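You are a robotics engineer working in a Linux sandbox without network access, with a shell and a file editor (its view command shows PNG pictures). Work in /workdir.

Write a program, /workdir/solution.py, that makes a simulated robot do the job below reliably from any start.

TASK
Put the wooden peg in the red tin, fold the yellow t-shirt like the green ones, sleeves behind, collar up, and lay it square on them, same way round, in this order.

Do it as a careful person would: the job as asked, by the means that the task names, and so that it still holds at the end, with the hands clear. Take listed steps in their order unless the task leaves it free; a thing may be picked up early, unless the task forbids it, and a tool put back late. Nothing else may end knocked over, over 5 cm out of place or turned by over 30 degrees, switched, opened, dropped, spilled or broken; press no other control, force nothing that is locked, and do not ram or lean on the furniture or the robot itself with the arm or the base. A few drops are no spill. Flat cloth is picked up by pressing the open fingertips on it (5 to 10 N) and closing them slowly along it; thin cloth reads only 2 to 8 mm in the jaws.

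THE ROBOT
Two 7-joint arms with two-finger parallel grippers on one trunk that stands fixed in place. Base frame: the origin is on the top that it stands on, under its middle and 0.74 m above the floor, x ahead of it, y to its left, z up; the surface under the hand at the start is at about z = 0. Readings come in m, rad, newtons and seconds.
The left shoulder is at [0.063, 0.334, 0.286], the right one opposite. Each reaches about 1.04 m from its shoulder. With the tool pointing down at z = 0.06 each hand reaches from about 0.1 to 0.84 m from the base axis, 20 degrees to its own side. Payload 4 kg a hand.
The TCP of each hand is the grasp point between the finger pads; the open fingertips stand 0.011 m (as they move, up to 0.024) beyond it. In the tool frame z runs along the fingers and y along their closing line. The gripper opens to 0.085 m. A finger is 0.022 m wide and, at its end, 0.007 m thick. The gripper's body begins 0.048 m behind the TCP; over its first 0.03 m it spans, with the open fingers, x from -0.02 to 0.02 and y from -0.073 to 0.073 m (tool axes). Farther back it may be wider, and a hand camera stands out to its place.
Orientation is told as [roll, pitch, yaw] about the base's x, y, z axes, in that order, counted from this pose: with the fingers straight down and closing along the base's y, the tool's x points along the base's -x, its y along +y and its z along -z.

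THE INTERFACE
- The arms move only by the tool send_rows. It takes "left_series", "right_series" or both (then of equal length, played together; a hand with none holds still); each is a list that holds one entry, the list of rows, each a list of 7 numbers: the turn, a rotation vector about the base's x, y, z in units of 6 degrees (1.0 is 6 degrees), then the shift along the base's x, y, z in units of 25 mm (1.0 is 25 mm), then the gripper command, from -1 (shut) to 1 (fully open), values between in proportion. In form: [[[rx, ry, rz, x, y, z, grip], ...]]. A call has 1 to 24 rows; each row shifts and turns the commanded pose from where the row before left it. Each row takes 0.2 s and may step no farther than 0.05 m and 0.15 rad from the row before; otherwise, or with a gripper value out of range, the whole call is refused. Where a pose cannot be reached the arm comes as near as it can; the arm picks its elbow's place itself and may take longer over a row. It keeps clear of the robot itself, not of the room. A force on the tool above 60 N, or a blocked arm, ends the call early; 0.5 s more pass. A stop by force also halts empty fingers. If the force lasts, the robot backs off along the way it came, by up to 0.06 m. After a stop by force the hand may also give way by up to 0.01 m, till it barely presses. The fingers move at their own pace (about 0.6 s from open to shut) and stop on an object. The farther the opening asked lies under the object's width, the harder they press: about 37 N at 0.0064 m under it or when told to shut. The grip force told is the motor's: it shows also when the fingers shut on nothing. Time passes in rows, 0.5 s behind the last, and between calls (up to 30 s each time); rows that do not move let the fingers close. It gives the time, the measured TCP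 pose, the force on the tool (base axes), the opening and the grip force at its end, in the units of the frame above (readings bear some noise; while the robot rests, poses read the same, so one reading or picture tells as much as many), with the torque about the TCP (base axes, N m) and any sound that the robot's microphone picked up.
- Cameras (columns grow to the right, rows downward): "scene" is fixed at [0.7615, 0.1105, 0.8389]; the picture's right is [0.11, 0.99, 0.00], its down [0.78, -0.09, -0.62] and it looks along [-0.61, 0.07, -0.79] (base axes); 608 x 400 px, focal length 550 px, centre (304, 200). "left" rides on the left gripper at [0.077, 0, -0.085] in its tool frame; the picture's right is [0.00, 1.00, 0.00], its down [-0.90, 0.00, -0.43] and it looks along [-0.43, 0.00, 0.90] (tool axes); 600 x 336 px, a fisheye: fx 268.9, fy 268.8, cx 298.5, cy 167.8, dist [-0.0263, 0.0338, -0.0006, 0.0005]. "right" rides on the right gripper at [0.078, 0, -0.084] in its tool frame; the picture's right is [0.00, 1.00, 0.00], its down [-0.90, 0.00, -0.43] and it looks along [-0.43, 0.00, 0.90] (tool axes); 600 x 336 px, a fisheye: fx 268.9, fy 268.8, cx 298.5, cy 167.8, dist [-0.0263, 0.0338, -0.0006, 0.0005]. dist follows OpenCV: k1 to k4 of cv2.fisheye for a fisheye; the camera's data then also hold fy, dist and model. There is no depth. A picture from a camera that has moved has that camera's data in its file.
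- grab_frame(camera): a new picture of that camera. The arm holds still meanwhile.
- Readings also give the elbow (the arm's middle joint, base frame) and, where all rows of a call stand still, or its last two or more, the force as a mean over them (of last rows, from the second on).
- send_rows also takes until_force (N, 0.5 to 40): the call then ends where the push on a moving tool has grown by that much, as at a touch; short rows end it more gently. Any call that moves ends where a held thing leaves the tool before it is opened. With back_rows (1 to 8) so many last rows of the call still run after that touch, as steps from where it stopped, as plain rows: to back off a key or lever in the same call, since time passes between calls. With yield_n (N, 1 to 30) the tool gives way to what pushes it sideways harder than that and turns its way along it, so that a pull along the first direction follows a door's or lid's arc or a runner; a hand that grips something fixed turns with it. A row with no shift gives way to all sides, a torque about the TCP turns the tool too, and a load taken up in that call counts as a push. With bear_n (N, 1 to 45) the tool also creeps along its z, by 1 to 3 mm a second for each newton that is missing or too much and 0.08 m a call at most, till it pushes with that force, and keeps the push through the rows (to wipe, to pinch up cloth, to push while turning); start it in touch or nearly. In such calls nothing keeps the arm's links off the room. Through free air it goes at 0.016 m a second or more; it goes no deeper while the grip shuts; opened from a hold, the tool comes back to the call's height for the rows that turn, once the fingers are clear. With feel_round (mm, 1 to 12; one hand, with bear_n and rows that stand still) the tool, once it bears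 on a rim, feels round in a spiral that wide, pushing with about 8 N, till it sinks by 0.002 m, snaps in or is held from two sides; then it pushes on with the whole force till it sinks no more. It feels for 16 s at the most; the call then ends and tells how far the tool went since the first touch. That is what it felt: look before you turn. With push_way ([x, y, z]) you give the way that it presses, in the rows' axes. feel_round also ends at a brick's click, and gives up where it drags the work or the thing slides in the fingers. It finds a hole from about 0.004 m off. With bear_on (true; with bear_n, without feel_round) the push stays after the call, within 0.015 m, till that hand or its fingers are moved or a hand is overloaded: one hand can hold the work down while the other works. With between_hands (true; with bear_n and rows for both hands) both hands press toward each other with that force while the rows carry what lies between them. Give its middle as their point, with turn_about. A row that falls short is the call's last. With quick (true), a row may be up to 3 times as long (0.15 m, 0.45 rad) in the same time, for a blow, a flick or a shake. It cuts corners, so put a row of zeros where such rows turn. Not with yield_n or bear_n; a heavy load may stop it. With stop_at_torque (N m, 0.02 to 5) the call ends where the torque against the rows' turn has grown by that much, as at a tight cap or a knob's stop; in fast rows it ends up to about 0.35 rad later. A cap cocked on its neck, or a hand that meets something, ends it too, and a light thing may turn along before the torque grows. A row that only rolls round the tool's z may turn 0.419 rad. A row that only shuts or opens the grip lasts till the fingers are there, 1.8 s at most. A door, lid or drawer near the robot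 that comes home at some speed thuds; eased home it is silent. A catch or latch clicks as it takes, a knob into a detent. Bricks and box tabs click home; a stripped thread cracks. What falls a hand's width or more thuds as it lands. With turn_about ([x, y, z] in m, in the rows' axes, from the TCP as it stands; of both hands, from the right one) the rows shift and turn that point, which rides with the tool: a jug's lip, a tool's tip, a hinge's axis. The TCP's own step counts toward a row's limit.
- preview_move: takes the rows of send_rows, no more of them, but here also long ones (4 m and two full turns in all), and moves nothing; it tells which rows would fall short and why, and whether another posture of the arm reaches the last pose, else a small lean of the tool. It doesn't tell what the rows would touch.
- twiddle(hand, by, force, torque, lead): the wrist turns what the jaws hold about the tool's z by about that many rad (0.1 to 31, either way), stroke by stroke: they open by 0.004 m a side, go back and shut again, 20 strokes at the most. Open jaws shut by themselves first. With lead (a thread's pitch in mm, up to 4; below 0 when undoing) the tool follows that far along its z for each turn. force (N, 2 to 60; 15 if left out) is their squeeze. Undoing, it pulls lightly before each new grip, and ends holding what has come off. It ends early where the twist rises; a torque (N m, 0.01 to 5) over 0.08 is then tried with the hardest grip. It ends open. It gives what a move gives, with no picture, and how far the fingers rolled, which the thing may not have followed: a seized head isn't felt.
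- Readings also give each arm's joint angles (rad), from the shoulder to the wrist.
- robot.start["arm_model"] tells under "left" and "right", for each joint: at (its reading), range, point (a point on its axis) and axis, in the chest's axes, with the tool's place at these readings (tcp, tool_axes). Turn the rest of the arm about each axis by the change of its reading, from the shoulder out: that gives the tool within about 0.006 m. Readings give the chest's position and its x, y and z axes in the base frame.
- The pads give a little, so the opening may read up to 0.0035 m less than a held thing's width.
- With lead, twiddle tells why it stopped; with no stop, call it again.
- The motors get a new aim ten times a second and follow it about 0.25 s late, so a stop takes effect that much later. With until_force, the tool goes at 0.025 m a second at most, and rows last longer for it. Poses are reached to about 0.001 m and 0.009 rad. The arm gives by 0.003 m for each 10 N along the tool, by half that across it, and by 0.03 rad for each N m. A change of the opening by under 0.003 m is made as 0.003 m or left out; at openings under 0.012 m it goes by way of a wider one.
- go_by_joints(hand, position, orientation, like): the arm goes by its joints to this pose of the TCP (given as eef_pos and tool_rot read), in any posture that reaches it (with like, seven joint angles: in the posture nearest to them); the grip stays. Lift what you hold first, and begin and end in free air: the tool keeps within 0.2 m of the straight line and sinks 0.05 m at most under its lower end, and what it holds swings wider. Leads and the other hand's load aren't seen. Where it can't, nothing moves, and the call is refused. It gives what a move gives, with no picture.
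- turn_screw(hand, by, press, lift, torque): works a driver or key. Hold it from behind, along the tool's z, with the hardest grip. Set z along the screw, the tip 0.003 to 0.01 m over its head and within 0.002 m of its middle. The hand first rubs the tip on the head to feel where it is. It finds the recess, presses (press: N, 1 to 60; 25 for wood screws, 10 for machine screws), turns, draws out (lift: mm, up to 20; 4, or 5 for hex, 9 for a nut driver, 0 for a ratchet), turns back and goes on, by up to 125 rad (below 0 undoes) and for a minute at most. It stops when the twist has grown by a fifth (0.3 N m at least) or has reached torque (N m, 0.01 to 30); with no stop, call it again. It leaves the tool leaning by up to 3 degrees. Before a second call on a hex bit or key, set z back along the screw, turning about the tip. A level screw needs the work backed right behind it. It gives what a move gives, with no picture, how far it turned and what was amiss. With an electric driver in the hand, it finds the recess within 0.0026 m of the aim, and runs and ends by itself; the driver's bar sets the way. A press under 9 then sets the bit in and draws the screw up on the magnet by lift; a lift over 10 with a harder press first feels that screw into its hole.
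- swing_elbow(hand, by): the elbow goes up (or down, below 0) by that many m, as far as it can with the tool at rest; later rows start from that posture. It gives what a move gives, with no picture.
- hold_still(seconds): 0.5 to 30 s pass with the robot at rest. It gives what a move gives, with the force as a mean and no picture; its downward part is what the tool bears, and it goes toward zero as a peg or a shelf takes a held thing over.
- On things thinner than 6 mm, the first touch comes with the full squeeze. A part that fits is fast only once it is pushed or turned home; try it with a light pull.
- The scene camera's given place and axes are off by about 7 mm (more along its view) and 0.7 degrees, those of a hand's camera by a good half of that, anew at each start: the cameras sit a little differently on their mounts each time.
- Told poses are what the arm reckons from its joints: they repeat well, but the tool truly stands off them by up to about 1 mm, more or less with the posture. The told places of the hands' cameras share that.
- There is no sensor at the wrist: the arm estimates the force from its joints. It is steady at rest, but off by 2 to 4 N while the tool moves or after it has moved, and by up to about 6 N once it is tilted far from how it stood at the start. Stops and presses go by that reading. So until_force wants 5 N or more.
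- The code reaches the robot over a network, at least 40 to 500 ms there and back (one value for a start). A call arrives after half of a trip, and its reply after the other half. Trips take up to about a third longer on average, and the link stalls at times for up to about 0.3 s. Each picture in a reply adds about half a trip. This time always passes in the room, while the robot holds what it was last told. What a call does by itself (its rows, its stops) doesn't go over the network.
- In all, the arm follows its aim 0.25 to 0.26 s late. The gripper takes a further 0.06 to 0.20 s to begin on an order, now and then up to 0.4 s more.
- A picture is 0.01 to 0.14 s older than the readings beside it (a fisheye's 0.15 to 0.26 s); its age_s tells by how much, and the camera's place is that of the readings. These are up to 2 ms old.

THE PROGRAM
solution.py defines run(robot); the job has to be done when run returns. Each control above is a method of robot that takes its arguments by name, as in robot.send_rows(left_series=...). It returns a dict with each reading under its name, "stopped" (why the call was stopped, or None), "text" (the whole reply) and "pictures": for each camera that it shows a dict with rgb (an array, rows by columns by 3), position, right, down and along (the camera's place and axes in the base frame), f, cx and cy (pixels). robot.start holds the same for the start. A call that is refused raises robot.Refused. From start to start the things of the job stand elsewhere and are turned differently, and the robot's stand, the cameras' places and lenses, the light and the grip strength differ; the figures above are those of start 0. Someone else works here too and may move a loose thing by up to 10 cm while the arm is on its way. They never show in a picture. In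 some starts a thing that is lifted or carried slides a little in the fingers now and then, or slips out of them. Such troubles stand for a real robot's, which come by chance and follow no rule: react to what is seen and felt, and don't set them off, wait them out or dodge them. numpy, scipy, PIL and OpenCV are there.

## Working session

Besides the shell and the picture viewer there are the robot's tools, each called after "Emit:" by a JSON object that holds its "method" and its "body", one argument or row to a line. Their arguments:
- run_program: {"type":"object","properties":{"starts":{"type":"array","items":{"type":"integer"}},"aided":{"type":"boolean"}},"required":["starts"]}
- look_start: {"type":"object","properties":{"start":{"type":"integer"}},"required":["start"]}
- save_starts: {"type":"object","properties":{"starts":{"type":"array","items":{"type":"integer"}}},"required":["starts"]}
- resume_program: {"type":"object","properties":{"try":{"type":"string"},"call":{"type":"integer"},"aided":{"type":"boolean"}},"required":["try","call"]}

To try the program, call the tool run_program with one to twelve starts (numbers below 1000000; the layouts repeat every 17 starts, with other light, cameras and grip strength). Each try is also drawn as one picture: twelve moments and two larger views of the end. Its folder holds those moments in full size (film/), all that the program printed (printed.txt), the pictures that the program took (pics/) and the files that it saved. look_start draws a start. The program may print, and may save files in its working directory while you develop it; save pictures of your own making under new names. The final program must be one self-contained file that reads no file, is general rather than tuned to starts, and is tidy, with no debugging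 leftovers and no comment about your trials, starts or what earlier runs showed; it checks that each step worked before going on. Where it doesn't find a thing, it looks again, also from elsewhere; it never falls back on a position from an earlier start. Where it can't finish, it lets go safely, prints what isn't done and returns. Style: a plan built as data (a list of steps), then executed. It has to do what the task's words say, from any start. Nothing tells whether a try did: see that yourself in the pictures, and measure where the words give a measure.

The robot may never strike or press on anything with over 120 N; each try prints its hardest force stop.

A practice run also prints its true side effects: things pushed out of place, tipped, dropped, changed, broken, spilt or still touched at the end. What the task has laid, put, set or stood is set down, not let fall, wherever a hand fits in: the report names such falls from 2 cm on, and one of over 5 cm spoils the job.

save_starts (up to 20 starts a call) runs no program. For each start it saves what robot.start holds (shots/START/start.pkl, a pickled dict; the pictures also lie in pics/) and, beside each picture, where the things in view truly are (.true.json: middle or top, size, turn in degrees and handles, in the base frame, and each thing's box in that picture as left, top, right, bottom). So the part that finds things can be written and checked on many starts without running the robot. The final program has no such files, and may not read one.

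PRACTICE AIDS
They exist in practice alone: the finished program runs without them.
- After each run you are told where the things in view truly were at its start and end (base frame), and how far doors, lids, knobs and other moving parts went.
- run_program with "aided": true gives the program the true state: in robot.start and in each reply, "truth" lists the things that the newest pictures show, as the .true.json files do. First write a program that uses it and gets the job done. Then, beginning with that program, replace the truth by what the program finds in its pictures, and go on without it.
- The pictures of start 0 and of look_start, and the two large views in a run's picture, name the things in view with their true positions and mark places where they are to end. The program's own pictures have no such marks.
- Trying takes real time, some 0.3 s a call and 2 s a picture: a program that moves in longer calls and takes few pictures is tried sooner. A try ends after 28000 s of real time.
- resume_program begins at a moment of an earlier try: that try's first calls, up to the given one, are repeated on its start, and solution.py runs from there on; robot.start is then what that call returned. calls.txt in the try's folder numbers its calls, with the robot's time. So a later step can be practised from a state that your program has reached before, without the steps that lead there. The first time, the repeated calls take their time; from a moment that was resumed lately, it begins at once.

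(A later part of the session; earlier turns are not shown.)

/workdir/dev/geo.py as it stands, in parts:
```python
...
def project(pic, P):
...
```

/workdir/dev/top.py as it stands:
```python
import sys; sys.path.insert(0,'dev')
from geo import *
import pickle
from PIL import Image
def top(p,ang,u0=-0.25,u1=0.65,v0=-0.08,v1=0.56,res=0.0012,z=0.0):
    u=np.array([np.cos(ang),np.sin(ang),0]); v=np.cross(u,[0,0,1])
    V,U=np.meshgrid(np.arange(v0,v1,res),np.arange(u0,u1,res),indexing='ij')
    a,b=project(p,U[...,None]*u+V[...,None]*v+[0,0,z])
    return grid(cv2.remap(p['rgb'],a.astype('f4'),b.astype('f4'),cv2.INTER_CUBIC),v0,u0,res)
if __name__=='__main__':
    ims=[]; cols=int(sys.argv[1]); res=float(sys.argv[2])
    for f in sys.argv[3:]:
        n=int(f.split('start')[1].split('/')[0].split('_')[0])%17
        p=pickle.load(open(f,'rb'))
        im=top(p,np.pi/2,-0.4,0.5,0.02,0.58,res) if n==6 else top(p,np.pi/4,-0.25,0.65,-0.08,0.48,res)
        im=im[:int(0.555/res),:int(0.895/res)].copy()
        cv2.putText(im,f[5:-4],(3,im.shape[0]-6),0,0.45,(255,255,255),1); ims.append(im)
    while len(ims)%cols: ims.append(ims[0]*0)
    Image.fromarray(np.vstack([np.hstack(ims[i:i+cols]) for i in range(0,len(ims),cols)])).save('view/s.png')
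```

View /workdir/view/s.png

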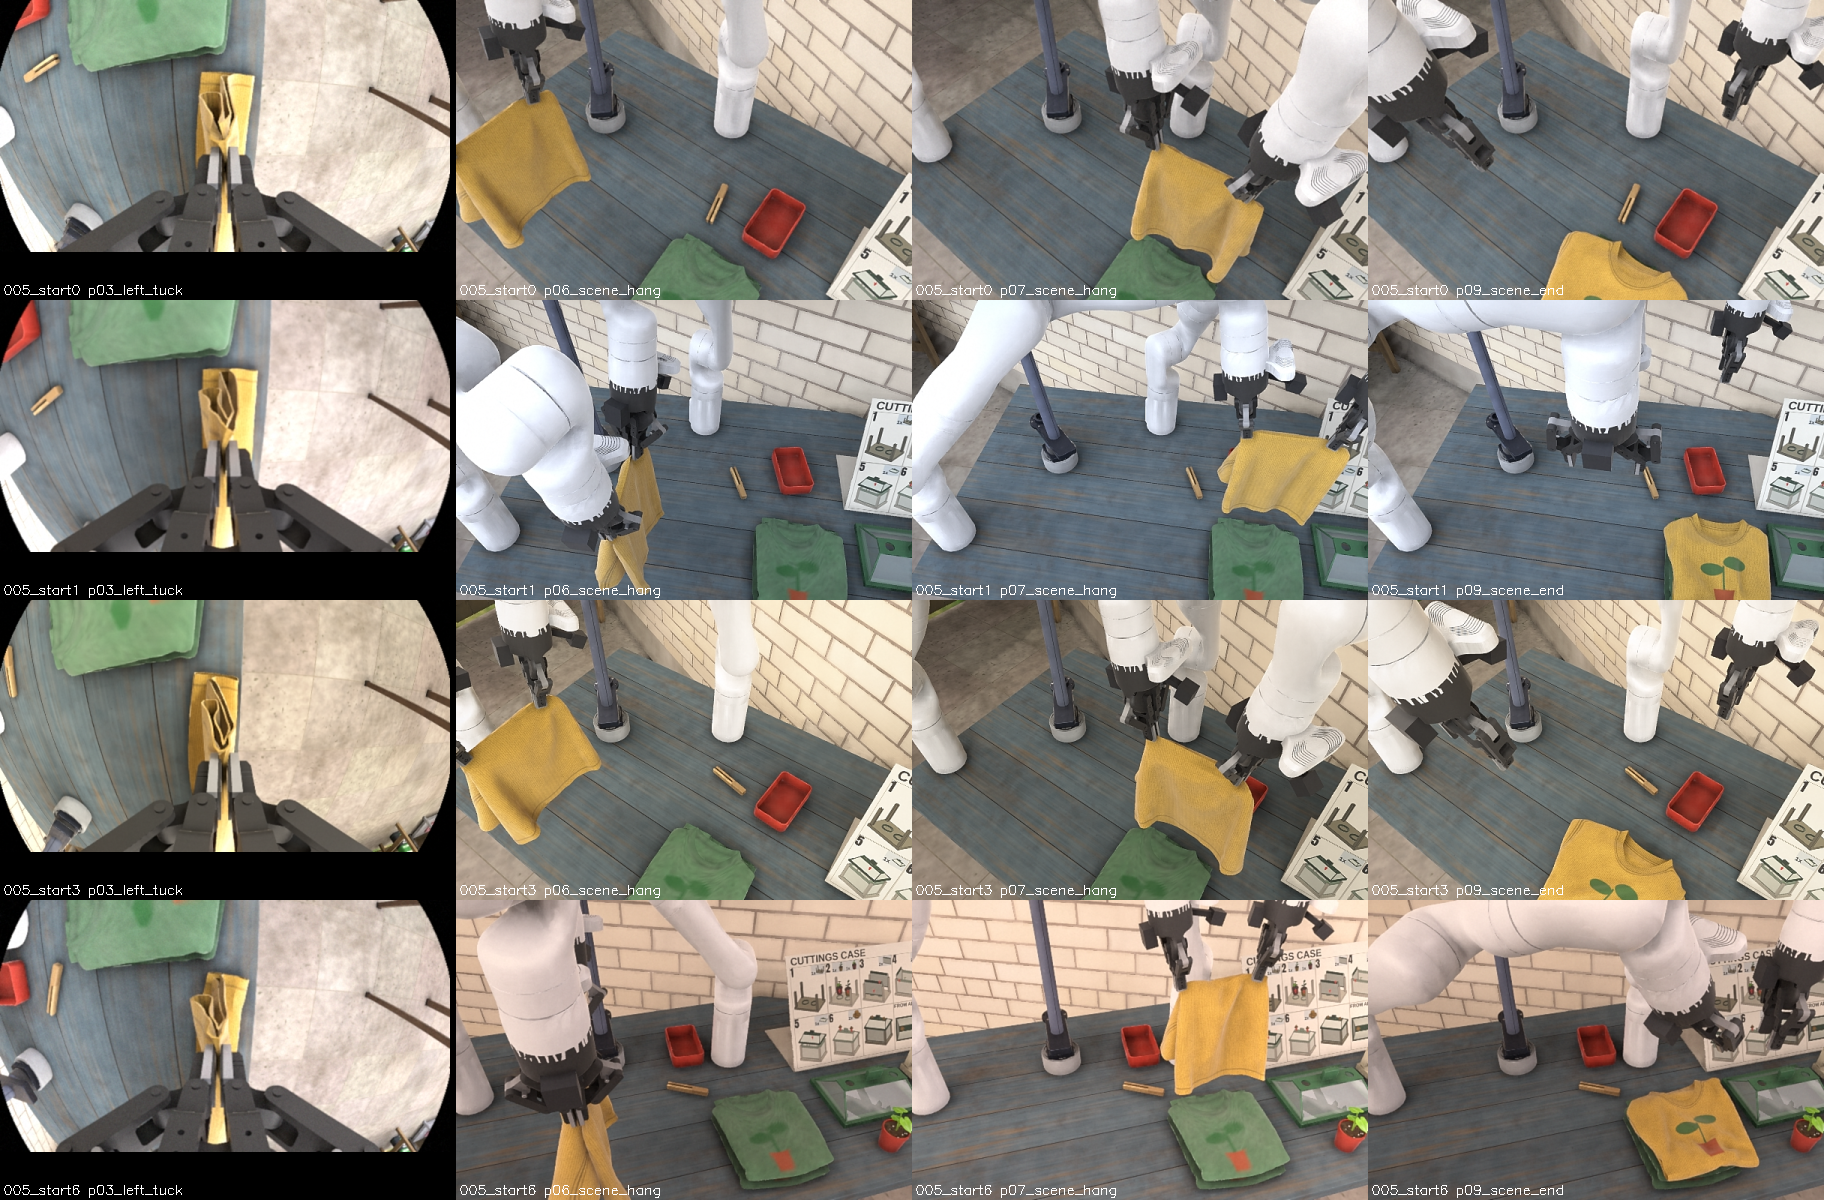

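View /workdir/view/a.png

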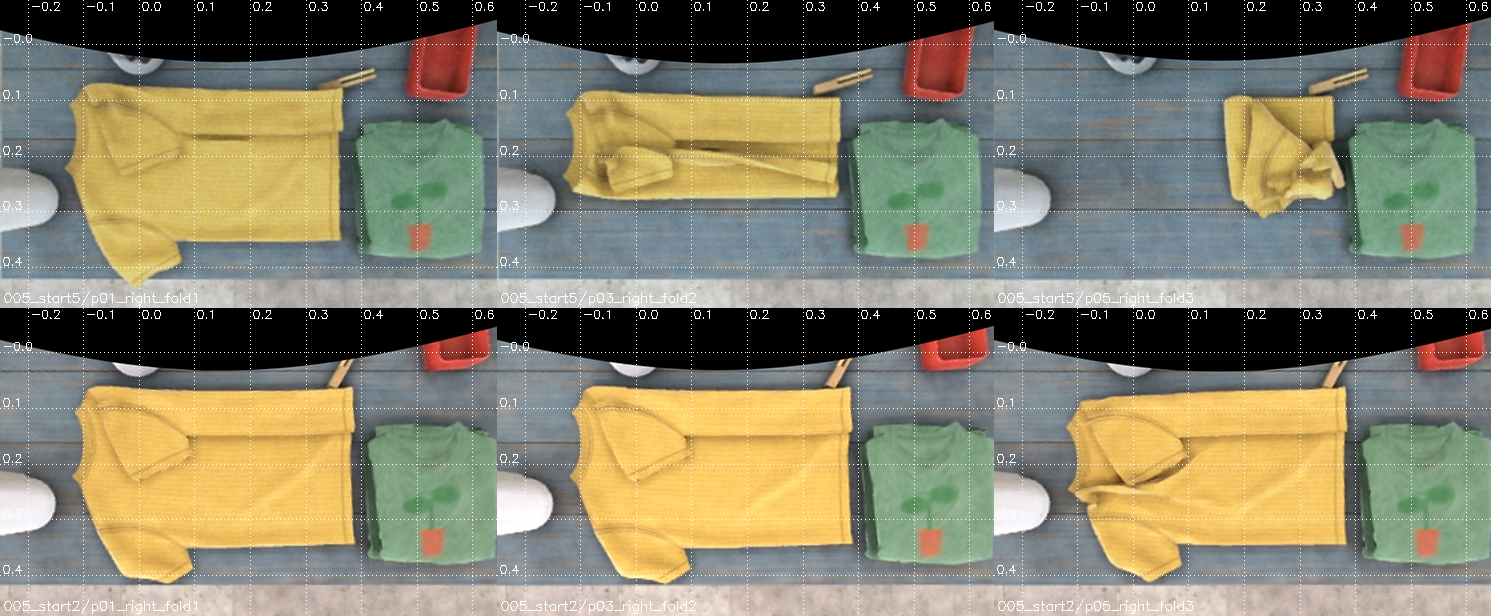

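```bash
cd /workdir; python3 - <<'EOF'
import sys; sys.path.insert(0,'dev')
from top import *
ims=[]
for s,c,yaw in ((0,(0.517,0.162),48),(1,(0.568,0.207),44),(3,(0.496,0.148),47),(6,(0.351,0.319),89)):
    p=pickle.load(open(f'runs/005_start{s}/p08_right_end.pkl','rb')); a=np.radians(yaw)
    u=np.array([np.cos(a),np.sin(a)]); v=np.array([u[1],-u[0]]); cu,cv=u@c,v@c
    im=top(p,a,cu-0.18,cu+0.18,cv-0.18,cv+0.18,0.001,0.055)[:355,:355].copy()
    cv2.rectangle(im,(180-107,180-122),(180+107,180+122),(255,0,255),1); ims.append(im)
row=np.hstack(ims)
# post: draw candidate verticals
ims=[]
for i in (2,5,11,12):
    s=pickle.load(open(f'shots/{i}/start.pkl','rb')); p=s['pictures']['scene']; im=p['rgb'].copy()
    for x,col in ((0,(255,0,0)),(-0.05,(0,255,0)),(-0.1,(255,0,255))):
        for z in np.arange(0,0.9,0.1):
            a,b=project(p,np.array([x,0,z])); cv2.circle(im,(int(a),int(b)),2,col,-1)
    a,b=project(p,np.array([0,0,0])); x0=int(np.clip(a-177,0,608-355)); ims.append(im[:300,x0:x0+355])
Image.fromarray(np.vstack([row,np.hstack(ims)])).save('view/s.png')
EOF
grep -E "close|press" runs/005_start{0,1,3,6}/printed.txt | grep close | sed -E 's/el=\[[^]]*\]//g' | cut -c10-200
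```

```text
start0/printed.txt:[close] t=18.4 real=148 stop=None | l: [0.421, -0.028, 0.027] w=0.0032 g=36.7 Fz=7.2  | r: [0.159, -0.243, 0.028] w=0.0036 g=25.0 Fz=6.9 
start0/printed.txt:[close] t=50.8 real=421 stop=None | l: [0.38, 0.085, 0.026] w=0.0032 g=36.7 Fz=6.9  | r: [0.098, -0.2, 0.028] w=0.0036 g=14.0 Fz=6.8 
start0/printed.txt:[close] t=81.4 real=634 stop=None | l: [0.241, -0.081, 0.029] w=0.006 g=22.2 Fz=7.5  | r: [0.36, -0.199, 0.026] w=0.0029 g=16.5 Fz=6.8 
start1/printed.txt:[close] t=15.5 real=92 stop=None | l: [0.422, -0.028, 0.026] w=0.0036 g=22.6 Fz=5.6  | r: [0.156, -0.241, 0.028] w=0.0036 g=23.2 Fz=7.5 
start1/printed.txt:[close] t=44.5 real=401 stop=None | l: [0.428, 0.135, 0.026] w=0.0039 g=8.9 Fz=7.1  | r: [0.143, -0.155, 0.028] w=0.0039 g=22.8 Fz=6.6 
start1/printed.txt:[close] t=66.7 real=547 stop=None | l: [0.29, -0.031, 0.029] w=0.0045 g=22.8 Fz=6.0  | r: [0.408, -0.15, 0.027] w=0.0048 g=22.8 Fz=6.3 
start3/printed.txt:[close] t=15.9 real=97 stop=None | l: [0.414, -0.023, 0.026] w=0.0032 g=30.1 Fz=7.1  | r: [0.155, -0.244, 0.028] w=0.004 g=18.7 Fz=6.5 
start3/printed.txt:[close] t=45.4 real=410 stop=None | l: [0.361, 0.071, 0.026] w=0.004 g=11.0 Fz=6.6  | r: [0.08, -0.216, 0.028] w=0.004 g=11.0 Fz=8.9 
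start3/printed.txt:[close] t=73.4 real=678 stop=None | l: [0.222, -0.096, 0.029] w=0.0048 g=29.8 Fz=6.9  | r: [0.341, -0.213, 0.027] w=0.0027 g=8.0 Fz=6.9 
start6/printed.txt:[close] t=13.8 real=88 stop=None | l: [0.4, 0.044, 0.026] w=0.0031 g=43.7 Fz=6.1  | r: [0.363, -0.304, 0.026] w=0.0031 g=44.1 Fz=7.4 
start6/printed.txt:[close] t=41.3 real=305 stop=None | l: [0.309, 0.165, 0.026] w=0.0031 g=43.6 Fz=7.3  | r: [0.314, -0.247, 0.026] w=0.0029 g=44.1 Fz=7.0 
start6/printed.txt:[close] t=76.8 real=660 stop=None | l: [0.33, -0.05, 0.029] w=0.0052 g=29.1 Fz=6.4  | r: [0.498, -0.05, 0.025] w=0.0029 g=43.9 Fz=6.2 
```

View /workdir/view/s.png

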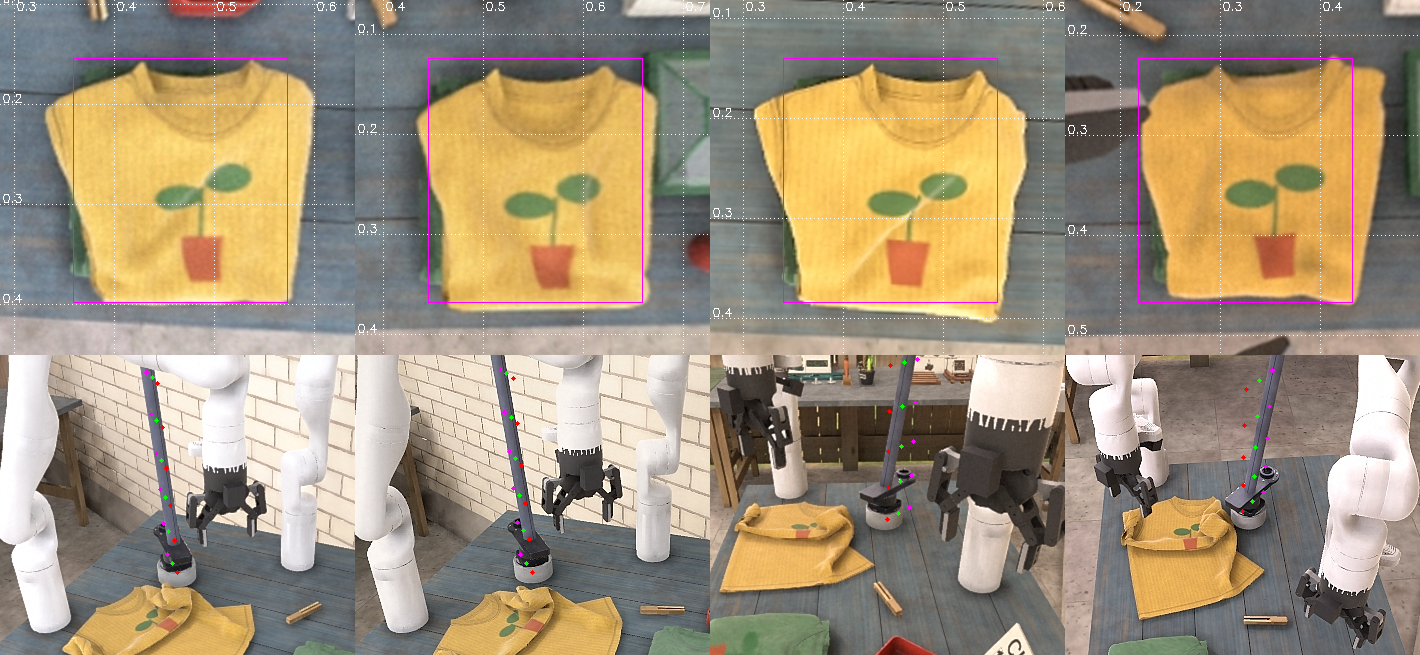

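```bash
cd /workdir; ls -la . dev runs; cat dev/lib0.py
```

```text
.:
total 44
drwxr-xr-x  8 agent agent  4096 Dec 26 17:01 .
drwxr-xr-x 22 root  root   4096 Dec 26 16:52 ..
drwxr-xr-x  2 agent agent  4096 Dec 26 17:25 dev
drwxr-xr-x  2 agent agent  4096 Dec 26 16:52 pics
drwxr-xr-x 13 agent agent  4096 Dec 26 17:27 runs
drwxr-xr-x 19 agent agent  4096 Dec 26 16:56 shots
-rw-r--r--  1 agent agent 11969 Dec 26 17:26 solution.py
drwxr-xr-x  3 agent agent  4096 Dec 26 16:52 start0
drwxr-xr-x  2 agent agent  4096 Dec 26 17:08 view

dev:
total 48
drwxr-xr-x 2 agent agent 4096 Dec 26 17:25 .
drwxr-xr-x 8 agent agent 4096 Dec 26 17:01 ..
-rw-r--r-- 1 agent agent 1311 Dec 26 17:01 e1.py
-rw-r--r-- 1 agent agent 2180 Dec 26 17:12 e2.py
-rw-r--r-- 1 agent agent 4902 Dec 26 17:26 e3.py
-rw-r--r-- 1 agent agent 1360 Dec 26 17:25 fake.py
-rw-r--r-- 1 agent agent 1343 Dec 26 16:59 geo.py
-rw-r--r-- 1 agent agent 7067 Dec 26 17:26 lib0.py
-rw-r--r-- 1 agent agent  792 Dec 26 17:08 sheet.py
-rw-r--r-- 1 agent agent 1064 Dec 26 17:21 top.py

runs:
total 52
drwxr-xr-x 13 agent agent 4096 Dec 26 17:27 .
drwxr-xr-x  8 agent agent 4096 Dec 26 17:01 ..
drwxr-xr-x  3 agent agent 4096 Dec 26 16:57 002_start6
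drwxr-xr-x  4 agent agent 4096 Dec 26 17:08 003_start0
drwxr-xr-x  4 agent agent 4096 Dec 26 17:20 004_start0
drwxr-xr-x  4 agent agent 4096 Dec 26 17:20 004_start5
drwxr-xr-x  4 agent agent 4096 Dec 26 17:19 004_start6
drwxr-xr-x  4 agent agent 4096 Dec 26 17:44 005_start0
drwxr-xr-x  4 agent agent 4096 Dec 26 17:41 005_start1
drwxr-xr-x  4 agent agent 4096 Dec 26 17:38 005_start2
drwxr-xr-x  4 agent agent 4096 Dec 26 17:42 005_start3
drwxr-xr-x  4 agent agent 4096 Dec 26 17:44 005_start5
drwxr-xr-x  4 agent agent 4096 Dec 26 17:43 005_start6
import time, pickle
import numpy as np, cv2
from scipy.spatial.transform import Rotation as Rot, Slerp
R0=np.diag([-1.,1.,-1.])
HANDS=('left','right')
def rpy(r): return Rot.from_euler('xyz',r).as_matrix()@R0
def down(yaw,lean=0.0,side=0.0):
    return Rot.from_euler('xyz',[side,lean,yaw]).as_matrix()@R0
def gcmd(w): return float(np.clip(2*w/0.085-1,-1,1))
class Bot:
    def __init__(s,robot):
        s.r=robot; s.last=robot.start; s.n=0; s.t0=time.time()
        s.grip={h:(1.0 if robot.start[h+'_width']>0.08 else -1.0 if robot.start[h+'_width']<0.012 else gcmd(robot.start[h+'_width'])) for h in HANDS}
    def pos(s,h): return np.array(s.last[h+'_eef_pos'])
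    def rot(s,h): return rpy(s.last[h+'_tool_rot'])
    def log(s,tag):
        L=s.last
        print(f"[{tag}] t={L['t']} real={time.time()-s.t0:.0f} stop={L['stopped']}", *[f"\n    {h[0]}: {L[h+'_eef_pos']} {L[h+'_tool_rot']} w={L[h+'_width']} g={L[h+'_grasp_force']} F={L[h+'_ft_force']} q={L[h+'_joint angles']}" for h in HANDS],flush=True)
    def rows(s,goals,speed=0.2,turn=0.13,n=None):
        # goals: hand -> list of (pos,R,grip); all lists equally long
        out={h:[] for h in goals}; cur={h:(s.pos(h),s.rot(h),s.grip[h]) for h in goals}
        for k in range(len(next(iter(goals.values())))):
            m=1; seg={}
            for h in goals:
                p,R,g=goals[h][k]; p0,Ra,g0=cur[h]
                p=p0 if p is None else np.array(p,float); R=Ra if R is None else R; g=g0 if g is None else g
                rv=Rot.from_matrix(R@Ra.T).as_rotvec()
                m=max(m,np.linalg.norm(p-p0)/(speed*0.2),np.linalg.norm(rv)/turn); seg[h]=(rv,p-p0,g0,g); cur[h]=(p,R,g)
            m=n or int(np.ceil(m-1e-6))
            for h,(rv,d,g0,g) in seg.items():
                for i in range(m): out[h].append([*(rv/m/np.radians(6)),*(d/m/0.025),g0+(g-g0)*(i+1)/m])
        return {h:np.array(v).tolist() for h,v in out.items()}
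    def send(s,rows,tag='',**kw):
        N=len(next(iter(rows.values())))
        for i in range(0,N,24):
            s.last=s.r.send_rows(**{h+'_series':[v[i:i+24]] for h,v in rows.items()},**kw)
            for h,v in rows.items(): s.grip[h]=float(np.clip(v[i:i+24][-1][6],-1,1))
            s.log(tag)
            if s.last['stopped']: print(s.last['text'][:600]); break
        return s.last
    def move(s,tag='',speed=0.2,n=None,kw={},**goals):
        goals={h:(g if isinstance(g,list) else [g]) for h,g in goals.items()}
        return s.send(s.rows(goals,speed,n=n),tag,**kw)
    def preview(s,**goals):
        goals={h:(g if isinstance(g,list) else [g]) for h,g in goals.items()}
        rows=s.rows(goals,n=1)
        r=s.r.preview_move(**{h+'_series':[v] for h,v in rows.items()}); return r
    def snap(s,cam,tag=''):
        r=s.r.grab_frame(camera=cam); p=r['pictures'][cam]; s.n+=1
        pickle.dump(p,open(f'p{s.n:02d}_{cam}_{tag}.pkl','wb'))
        for t in r.get('truth',[]) or []:
            if isinstance(t,dict) and 'yellow' in t['name']: print('   truth',{k:v for k,v in t.items() if k not in('name','box')})
        return p
Z=np.array([0,0,1.])
SH={'left':np.array([0.063,0.334,0.286]),'right':np.array([0.063,-0.334,0.286])}
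def unit(v): v=np.asarray(v,float); return v/np.linalg.norm(v)
def v3(p,z=0.0): return np.array([p[0],p[1],z],float)
def hd(a): return np.array([np.cos(a),np.sin(a),0])
def tool(cam,lean=0.0,roll=0.0):
    # cam: horizontal direction of the camera side; lean>0: wrist toward cam side; roll>0: wrist toward Z x cam
    x=unit(v3(cam)); z=-Z; y=np.cross(z,x)
    R=np.stack([x,y,z],1)
    return Rot.from_rotvec(-roll*x).as_matrix()@Rot.from_rotvec(lean*np.cross(Z,x)).as_matrix()@R
def margin(h,p,R):
    w=p-0.31*R[:,2]-SH[h]; d=np.linalg.norm(w)
    m=min((d-0.265)/0.3,(0.715-d)/0.3)
    if m<0: return m
    e=w/d; up=unit(Z-e*e[2]); a=(0.421**2-0.314**2+d*d)/(2*d); el=a*e+np.sqrt(0.421**2-a*a)*up
    return min(m,1.9-np.arccos(np.clip(unit(w-el)@R[:,2],-1,1)))
def fit(h,p,cam,roll=0.0,pref=0.0):
    best=None
    for l in sorted(np.radians(np.arange(-50,51,1)),key=lambda l:abs(l-pref)):
        R=tool(cam,l,roll); m=margin(h,p,R)
        if m>=0: return R
        if best is None or m>best[0]: best=(m,R)
    return best[1]
def pose(h,tip,cam,g=None,roll=0.0,pref=0.0):
    # tip: place of the closed finger tips
    R=fit(h,tip+0.024*Z,cam,roll,pref); return (tip-0.024*R[:,2],R,g)
def thing(robot,name):
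    return [t for t in robot.start['truth'] if name in t['name']][0]
def log(s,tag):
    L=s.last
    print(f"[{tag}] t={L['t']} real={time.time()-s.t0:.0f} stop={L['stopped']}", *[f"\n    {h[0]}: {L[h+'_eef_pos']} w={L[h+'_width']} g={L[h+'_grasp_force']} F={L[h+'_ft_force']} q={np.round(L[h+'_joint angles'],1).tolist()} el={np.round(L[h+'_elbow'],2).tolist()}" for h in HANDS],flush=True)
Bot.log=log
def pinch(b,spots,w=0.04,n=4):
    g=gcmd(w)
    b.move('down',**{h:pose(h,p+0.012*Z,c,g,0,*x) for h,(p,c,*x) in spots.items()})
    b.move('press',n=8,kw=dict(bear_n=7,push_way=[0,0,-1]),**{h:(None,None,g) for h in spots})
    b.move('close',n=n,kw=dict(bear_n=7,push_way=[0,0,-1]),**{h:(None,None,-1) for h in spots})
def log(s,tag):
    L=s.last
    print(f"[{tag}] t={L['t']} real={time.time()-s.t0:.0f} stop={L['stopped']}", *[f"| {h[0]}: {np.round(L[h+'_eef_pos'],3).tolist()} w={L[h+'_width']} g={L[h+'_grasp_force']} Fz={L[h+'_ft_force'][2]} el={np.round(L[h+'_elbow'],2).tolist()}" for h in HANDS],*[k+':'+str(v)[:200] for k,v in L.items() if 'short' in k or 'note' in k or 'sound' in k],flush=True)
Bot.log=log
def snap(s,cam,tag=''):
    r=s.r.grab_frame(camera=cam); p=r['pictures'][cam]; s.n+=1
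    pickle.dump(p,open(f'p{s.n:02d}_{cam}_{tag}.pkl','wb'))
    for t in r.get('truth',[]) or []:
        if 'yellow' in t['name']: s.T=t
    return p
Bot.snap=snap
def two(b,tag,L,R,**k):
    return b.move(tag,left=[pose('left',*w) for w in L],right=[pose('right',*w) for w in R],**k)
def release(b,w=0.03,up=0.16):
    g=gcmd(w)
    b.move('open',left=(None,None,g),right=(None,None,g),n=1)
    b.move('away',**{h:[(b.pos(h)-0.03*b.rot(h)[:,2],None,g),(b.pos(h)-0.04*b.rot(h)[:,2]+up*Z,None,g)] for h in HANDS})
def turn_to(b,tag,goals,speed=0.24):
    # goals: hand->(pos,R,g): goes by way of a middle pose whose yaw keeps inside the wrist's range
    out={}
    for h,(p,R,g) in goals.items():
        def yaw(R):
            x=R[:,0]+0*Z; y=R[:,1]; a=np.arctan2(-y[0],y[1]); return (a-0.8)%(2*np.pi)+0.8-2*np.pi
        a0,a1=yaw(b.rot(h)),yaw(R); pm=(b.pos(h)+p)/2; pm[2]=max(b.pos(h)[2],p[2])*0.75+0.25*pm[2]
        out[h]=[(pm,fit(h,pm,-hd((a0+a1)/2)),g),(p,R,g)]
    b.move(tag,speed=speed,**out)
def survey(b,u,v,ve,tag,uc=0.15,vc=None):
    c=uc*u+(ve-0.09 if vc is None else vc)*v+0.45*Z
    turn_to(b,'look',{'left':(np.array([0.33,0.40,0.36]),tool(u),gcmd(0.04)),'right':(c,tool(-v,-0.22),1)})
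    b.snap('right',tag); b.snap('scene',tag); print('   truth',b.T['own_corners'],b.T['neck'],b.T['top_z'])
def grab(b,spots,w=0.04):
    g=gcmd(w)
    turn_to(b,'over',{h:pose(h,p+0.13*Z,c,g,0,*x) for h,(p,c,*x) in spots.items()})
    pinch(b,spots,w)
```

```bash
cd /workdir; cat dev/e3.py; cat dev/geo.py dev/top.py dev/sheet.py dev/fake.py
```

```text
VAR={0.492:'A1',0.491:'A2',0.476:'A1',0.483:'A3',0.496:'B1',0.468:'B2',0.448:'B3'}
def run(robot):
    b=Bot(robot); T=thing(robot,'yellow'); A,B=[v3(c) for c in T['own_corners'][:2]]
    var=VAR[round(A[0],3)]; print('variant',var)
    A0=np.array([0.492,-0.066,0]); B0=np.array([0.204,0.131,0])
    d=np.arctan2(*(B-A)[1::-1])-np.arctan2(*(B0-A0)[1::-1]); Rd=Rot.from_rotvec(d*Z).as_matrix()
    tf=lambda p: Rd@(v3(p)-A0)+A
    S=tf([0.149,-0.248]); H=tf([0.4216,-0.028]); aS=hd(np.radians(27)+d); aH=hd(np.radians(48.5)+d)
    pile=thing(robot,'folded'); B_=pile['yaw']>70; P=v3(pile['centre']); pu=hd(np.radians(pile['yaw'])); pv=np.cross(pu,Z)
    u=hd(np.pi/2 if B_ else np.pi/4); v=np.cross(u,Z); ve=0.51 if B_ else 0.41
    uh=P@u-0.108-0.045
    b.move('up',left=([0.38,0.3,0.36],None,None))
    grab(b,{'left':(H,aH),'right':(S,aS)})
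    L=0.41; mid=(S+H)/2
    def bar(tag,ws,**k):
        two(b,tag,[(v3(c,z)+ax*l/2,ax,-1,r) for c,z,l,ax,r in ws],[(v3(c,z)-ax*l/2,ax,-1,r) for c,z,l,ax,r in ws],**k)
    def frame(sign):
        N=v3(b.T['neck']); C=v3(b.T['own_corners'][1]); a=np.arctan2(*(C-N)[1::-1])-sign*np.arctan2(0.18,0.465)
        ax=hd(a); lat=sign*np.cross(Z,ax); O=N-0.02*ax
        print('   frame',np.degrees(a),O,np.linalg.norm(C-N))
        return O,ax,lat
    if var[0]=='A':
        uc=(uh-L/2)*u; vf=ve-0.015
        bar('lift',[(mid,0.06,0.36,unit(H-S),0),(mid-0.04*v,0.2,0.385,u,0),(uc+(vf-0.24)*v,0.37,L,u,0),(uc+(vf-0.285)*v,0.35,L,u,0)])
        bar('lay',[(uc+(vf-0.285)*v,0.285,L,u,0),(uc+(vf-0.15)*v,0.135,L,u,-0.1),(uc+(vf-0.04)*v,0.04,L,u,-0.15),(uc+vf*v,0.02,L,u,-0.15)],speed=0.15)
        release(b); survey(b,u,v,ve,'fold1')
        O,ax,lat=frame(1)
        S2=O+0.052*ax+0.10*lat; H2=O+0.465*ax+0.10*lat; m=(S2+H2)/2; L=0.413
        grab(b,{'left':(H2,ax),'right':(S2,ax)})
        path={'A1':[(0.03,0.07),(0.09,0.14),(0.16,0.17),(0.17,0.13),(0.09,0.065),(0.0,0.015)],
              'A2':[(0.03,0.07),(0.09,0.14),(0.15,0.165),(0.13,0.14),(0.05,0.075),(0.0,0.02)],
              'A3':[(0.03,0.07),(0.09,0.14),(0.19,0.17),(0.20,0.10),(0.12,0.04),(0.0,0.015)]}[var]
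        bar('tuck',[(m-x*lat,z,L,ax,0) for x,z in path[:3]],speed=0.15); b.snap('left','tuck')
        bar('tuck',[(m-x*lat,z,L,ax,0) for x,z in path[3:]],speed=0.12)
        release(b); survey(b,u,v,ve,'fold2')
        M=O+0.247*ax
        tw=Rot.from_rotvec(-0.4*Z).as_matrix()
        grab(b,{'left':(M+0.08*lat,tw@lat,0.15),'right':(M-0.08*lat,lat,-0.2)})
        def bar2(tag,ws,**k):
            two(b,tag,[(v3(c,z)+d*0.08,tw@d,-1,r,0.15) for c,z,d,r in ws],[(v3(c,z)-d*0.08,d,-1,r,-0.2) for c,z,d,r in ws],**k)
        bar2('lift2',[(M,0.15,lat,0),(M,0.33,lat,0)],speed=0.15); b.snap('scene','hang')
        bar2('carry',[((M+P)/2-0.04*v,0.33,unit(lat+pu),0),(P-0.13*pv,0.32,pu,0)],speed=0.15); b.snap('scene','hang')
        bar2('place',[(P-0.125*pv,0.275,pu,0),(P-0.0*pv,0.15,pu,0),(P+0.08*pv,0.085,pu,0),(P+0.115*pv,0.06,pu,0)],speed=0.12)
        release(b); survey(b,u,v,ve,'end',uc=0.3)
    else:
        ax=u; lat=v; m=(uh-L/2)*u+(ve-0.32)*v
        bar('lift',[(mid,0.06,0.36,unit(H-S),0),(mid-0.02*v,0.2,0.385,u,0),(m+0.26*lat,0.38,L,ax,0),(m+0.345*lat,0.38,L,ax,0)])
        bar('lay',[(m+0.345*lat,0.35,L,ax,0),(m+0.27*lat,0.265,L,ax,0),(m+0.13*lat,0.12,L,ax,0),(m+0.04*lat,0.045,L,ax,0),(m,0.03,L,ax,0)],speed=0.15)
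        release(b); survey(b,u,v,ve,'fold1')
        O,ax,lat=frame(-1); f=0.107
        SL=O+0.125*ax+0.195*lat; HL=O+0.465*ax+0.158*lat
        grab(b,{'left':(HL,ax),'right':(SL,ax)})
        ts=np.linspace(0,np.pi,7)[1:]
        arc=lambda al,l:[(O+al*ax+(f+(l-f)*np.cos(t)+0.012*t/np.pi)*lat+(0.8*(l-f)*np.sin(t)+0.015*t/np.pi)*Z,ax,-1) for t in ts]
        two(b,'side',arc(0.465,0.158),arc(0.125,0.195),speed=0.12)
        release(b); survey(b,u,v,ve,'fold2')
        def bar2(tag,ws,**k):
            two(b,tag,[(v3(c,z)-lat*0.08,ax,-1,0.08,0.35) for c,z in ws],[(v3(c,z)+lat*0.08,ax,-1,-0.08,0.1) for c,z in ws],**k)
        K=O+0.06*ax
        grab(b,{'left':(K-0.08*lat,ax,0.5),'right':(K+0.08*lat,ax,0.1)})
        F=O+0.247*ax; r=0.187
        bar2('half',[(F-(r*np.cos(t)+0.012*t/np.pi)*ax,0.7*r*np.sin(t)+0.02*t/np.pi) for t in ts],speed=0.14)
        release(b); survey(b,u,v,ve,'fold3')
        K=F+0.10*ax+0.08*lat
        grab(b,{'left':(K+0.08*ax+0.008*Z,ax,0.15),'right':(K-0.08*ax+0.008*Z,ax,-0.2)})
        def bar2(tag,ws,**k):
            two(b,tag,[(v3(c,z)+d*0.08,d,-1,0,0.15) for c,z,d in ws],[(v3(c,z)-d*0.08,d,-1,0,-0.2) for c,z,d in ws],**k)
        M=K-0.09*lat
        bar2('lift2',[((K+M)/2,0.12,ax),(M,0.28,ax)],speed=0.15); b.snap('scene','hang')
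        Q=P+0.02*pv
        bar2('carry',[((M+Q)/2,0.29,unit(ax-pv)),(Q-0.11*pu,0.27,-pv)],speed=0.15); b.snap('scene','hang')
        bar2('place',[(Q-0.107*pu,0.22,-pv),(Q,0.125,-pv),(Q+0.08*pu,0.065,-pv)],speed=0.12)
        release(b); survey(b,u,v,ve,'end',uc=0.3)
import numpy as np, cv2
def project(pic, P):
    d=np.asarray(P,float)-np.asarray(pic['position'],float)
    x=d@np.asarray(pic['right'],float); y=d@np.asarray(pic['down'],float); z=d@np.asarray(pic['along'],float)
    if pic.get('model')=='fisheye':
        r=np.hypot(x,y)+1e-12; th=np.arctan2(r,z); k=pic['dist']; t2=th*th
        s=th*(1+t2*(k[0]+t2*(k[1]+t2*(k[2]+t2*k[3]))))/r
        u=pic['cx']+pic['f']*x*s; v=pic['cy']+pic['fy']*y*s
        ok=th<1.15
    else:
        zz=np.maximum(z,1e-6); u=pic['cx']+pic['f']*x/zz; v=pic['cy']+pic.get('fy',pic['f'])*y/zz; ok=z>0
    return np.where(ok,u,-100),np.where(ok,v,-100)
def ortho(pic,x0=-0.3,x1=0.9,y0=-0.6,y1=0.8,res=0.002,z=0.0):
    xs=np.arange(x0,x1,res); ys=np.arange(y0,y1,res)
    X,Y=np.meshgrid(xs,ys,indexing='ij')
    u,v=project(pic,np.stack([X,Y,np.full_like(X,z)],-1))
    return cv2.remap(pic['rgb'],u.astype('f4'),v.astype('f4'),cv2.INTER_CUBIC)
def grid(im,x0,y0,res,step=0.1):
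    im=im.copy(); h,w=im.shape[:2]
    for x in np.arange(np.ceil(x0/step)*step,x0+h*res,step):
        r=int(round((x-x0)/res)); im[r:r+1,::4]=255; cv2.putText(im,f'{x:.1f}',(2,r-2),0,0.4,(255,255,255))
    for y in np.arange(np.ceil(y0/step)*step,y0+w*res,step):
        c=int(round((y-y0)/res)); im[::4,c:c+1]=255; cv2.putText(im,f'{y:.1f}',(c+2,10),0,0.4,(255,255,255))
    return im
import sys; sys.path.insert(0,'dev')
from geo import *
import pickle
from PIL import Image
def top(p,ang,u0=-0.25,u1=0.65,v0=-0.08,v1=0.56,res=0.0012,z=0.0):
    u=np.array([np.cos(ang),np.sin(ang),0]); v=np.cross(u,[0,0,1])
    V,U=np.meshgrid(np.arange(v0,v1,res),np.arange(u0,u1,res),indexing='ij')
    a,b=project(p,U[...,None]*u+V[...,None]*v+[0,0,z])
    return grid(cv2.remap(p['rgb'],a.astype('f4'),b.astype('f4'),cv2.INTER_CUBIC),v0,u0,res)
if __name__=='__main__':
    ims=[]; cols=int(sys.argv[1]); res=float(sys.argv[2])
    for f in sys.argv[3:]:
        n=int(f.split('start')[1].split('/')[0].split('_')[0])%17
        p=pickle.load(open(f,'rb'))
        im=top(p,np.pi/2,-0.4,0.5,0.02,0.58,res) if n==6 else top(p,np.pi/4,-0.25,0.65,-0.08,0.48,res)
        im=im[:int(0.555/res),:int(0.895/res)].copy()
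        cv2.putText(im,f[5:-4],(3,im.shape[0]-6),0,0.45,(255,255,255),1); ims.append(im)
    while len(ims)%cols: ims.append(ims[0]*0)
    Image.fromarray(np.vstack([np.hstack(ims[i:i+cols]) for i in range(0,len(ims),cols)])).save('view/s.png')
import sys,glob,pickle,os,numpy as np,cv2
from PIL import Image
def sheet(files,out,cols=3,scale=1.0):
    ims=[]
    for f in files:
        im=pickle.load(open(f,'rb'))['rgb'] if f.endswith('pkl') else np.array(Image.open(f).convert('RGB'))
        im=np.pad(im,((0,max(0,400-im.shape[0])),(0,max(0,608-im.shape[1])),(0,0)))[:400,:608]
        im=cv2.resize(im,None,fx=scale,fy=scale,interpolation=cv2.INTER_AREA)
        cv2.putText(im,f.split('/')[1][:14]+' '+os.path.basename(f)[:-4],(3,im.shape[0]-6),0,0.45,(255,255,255),1); ims.append(im)
    while len(ims)%cols: ims.append(ims[0]*0)
    Image.fromarray(np.vstack([np.hstack(ims[i:i+cols]) for i in range(0,len(ims),cols)])).save(out)
if __name__=='__main__':
    sheet(sys.argv[3:],'view/s.png',int(sys.argv[1]),float(sys.argv[2]))
# kinematics-free stand-in for the robot: catches programming errors before a real try
import pickle,json,sys,os,numpy as np,tempfile
from scipy.spatial.transform import Rotation as Rot
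class Fake:
    class Refused(Exception): pass
    def __init__(s,i):
        s.start=pickle.load(open(f'/workdir/shots/{i}/start.pkl','rb')); th=[]
        for c in ['scene','right','left']: th+=json.load(open(f'/workdir/shots/{i}/pics/000_{c}.true.json'))['things']
        s.start['truth']=th; s.s=dict(s.start)
    def send_rows(s,**k):
        s.s=dict(s.s)
        for h in('left','right'):
            if h+'_series' in k:
                rows=k[h+'_series'][0]; assert 1<=len(rows)<=24
                for r in rows:
                    r=np.array(r); assert np.linalg.norm(r[:3])*np.radians(6)<=0.15 and np.linalg.norm(r[3:6])<=2 and abs(r[6])<=1,r
                    s.s[h+'_eef_pos']=(np.array(s.s[h+'_eef_pos'])+r[3:6]*0.025).tolist()
                    s.s[h+'_tool_rot']=(Rot.from_rotvec(r[:3]*np.radians(6))*Rot.from_euler('xyz',s.s[h+'_tool_rot'])).as_euler('xyz').tolist()
        s.s['t']=round(s.s['t']+0.2*len(rows)+0.7,1); return s.s
    def grab_frame(s,camera): return s.s
if __name__=='__main__':
    src=open('/workdir/solution.py').read(); os.chdir(tempfile.mkdtemp())
    for i in sys.argv[1:]:
        g={}; exec(src,g); g['run'](Fake(int(i)))
```

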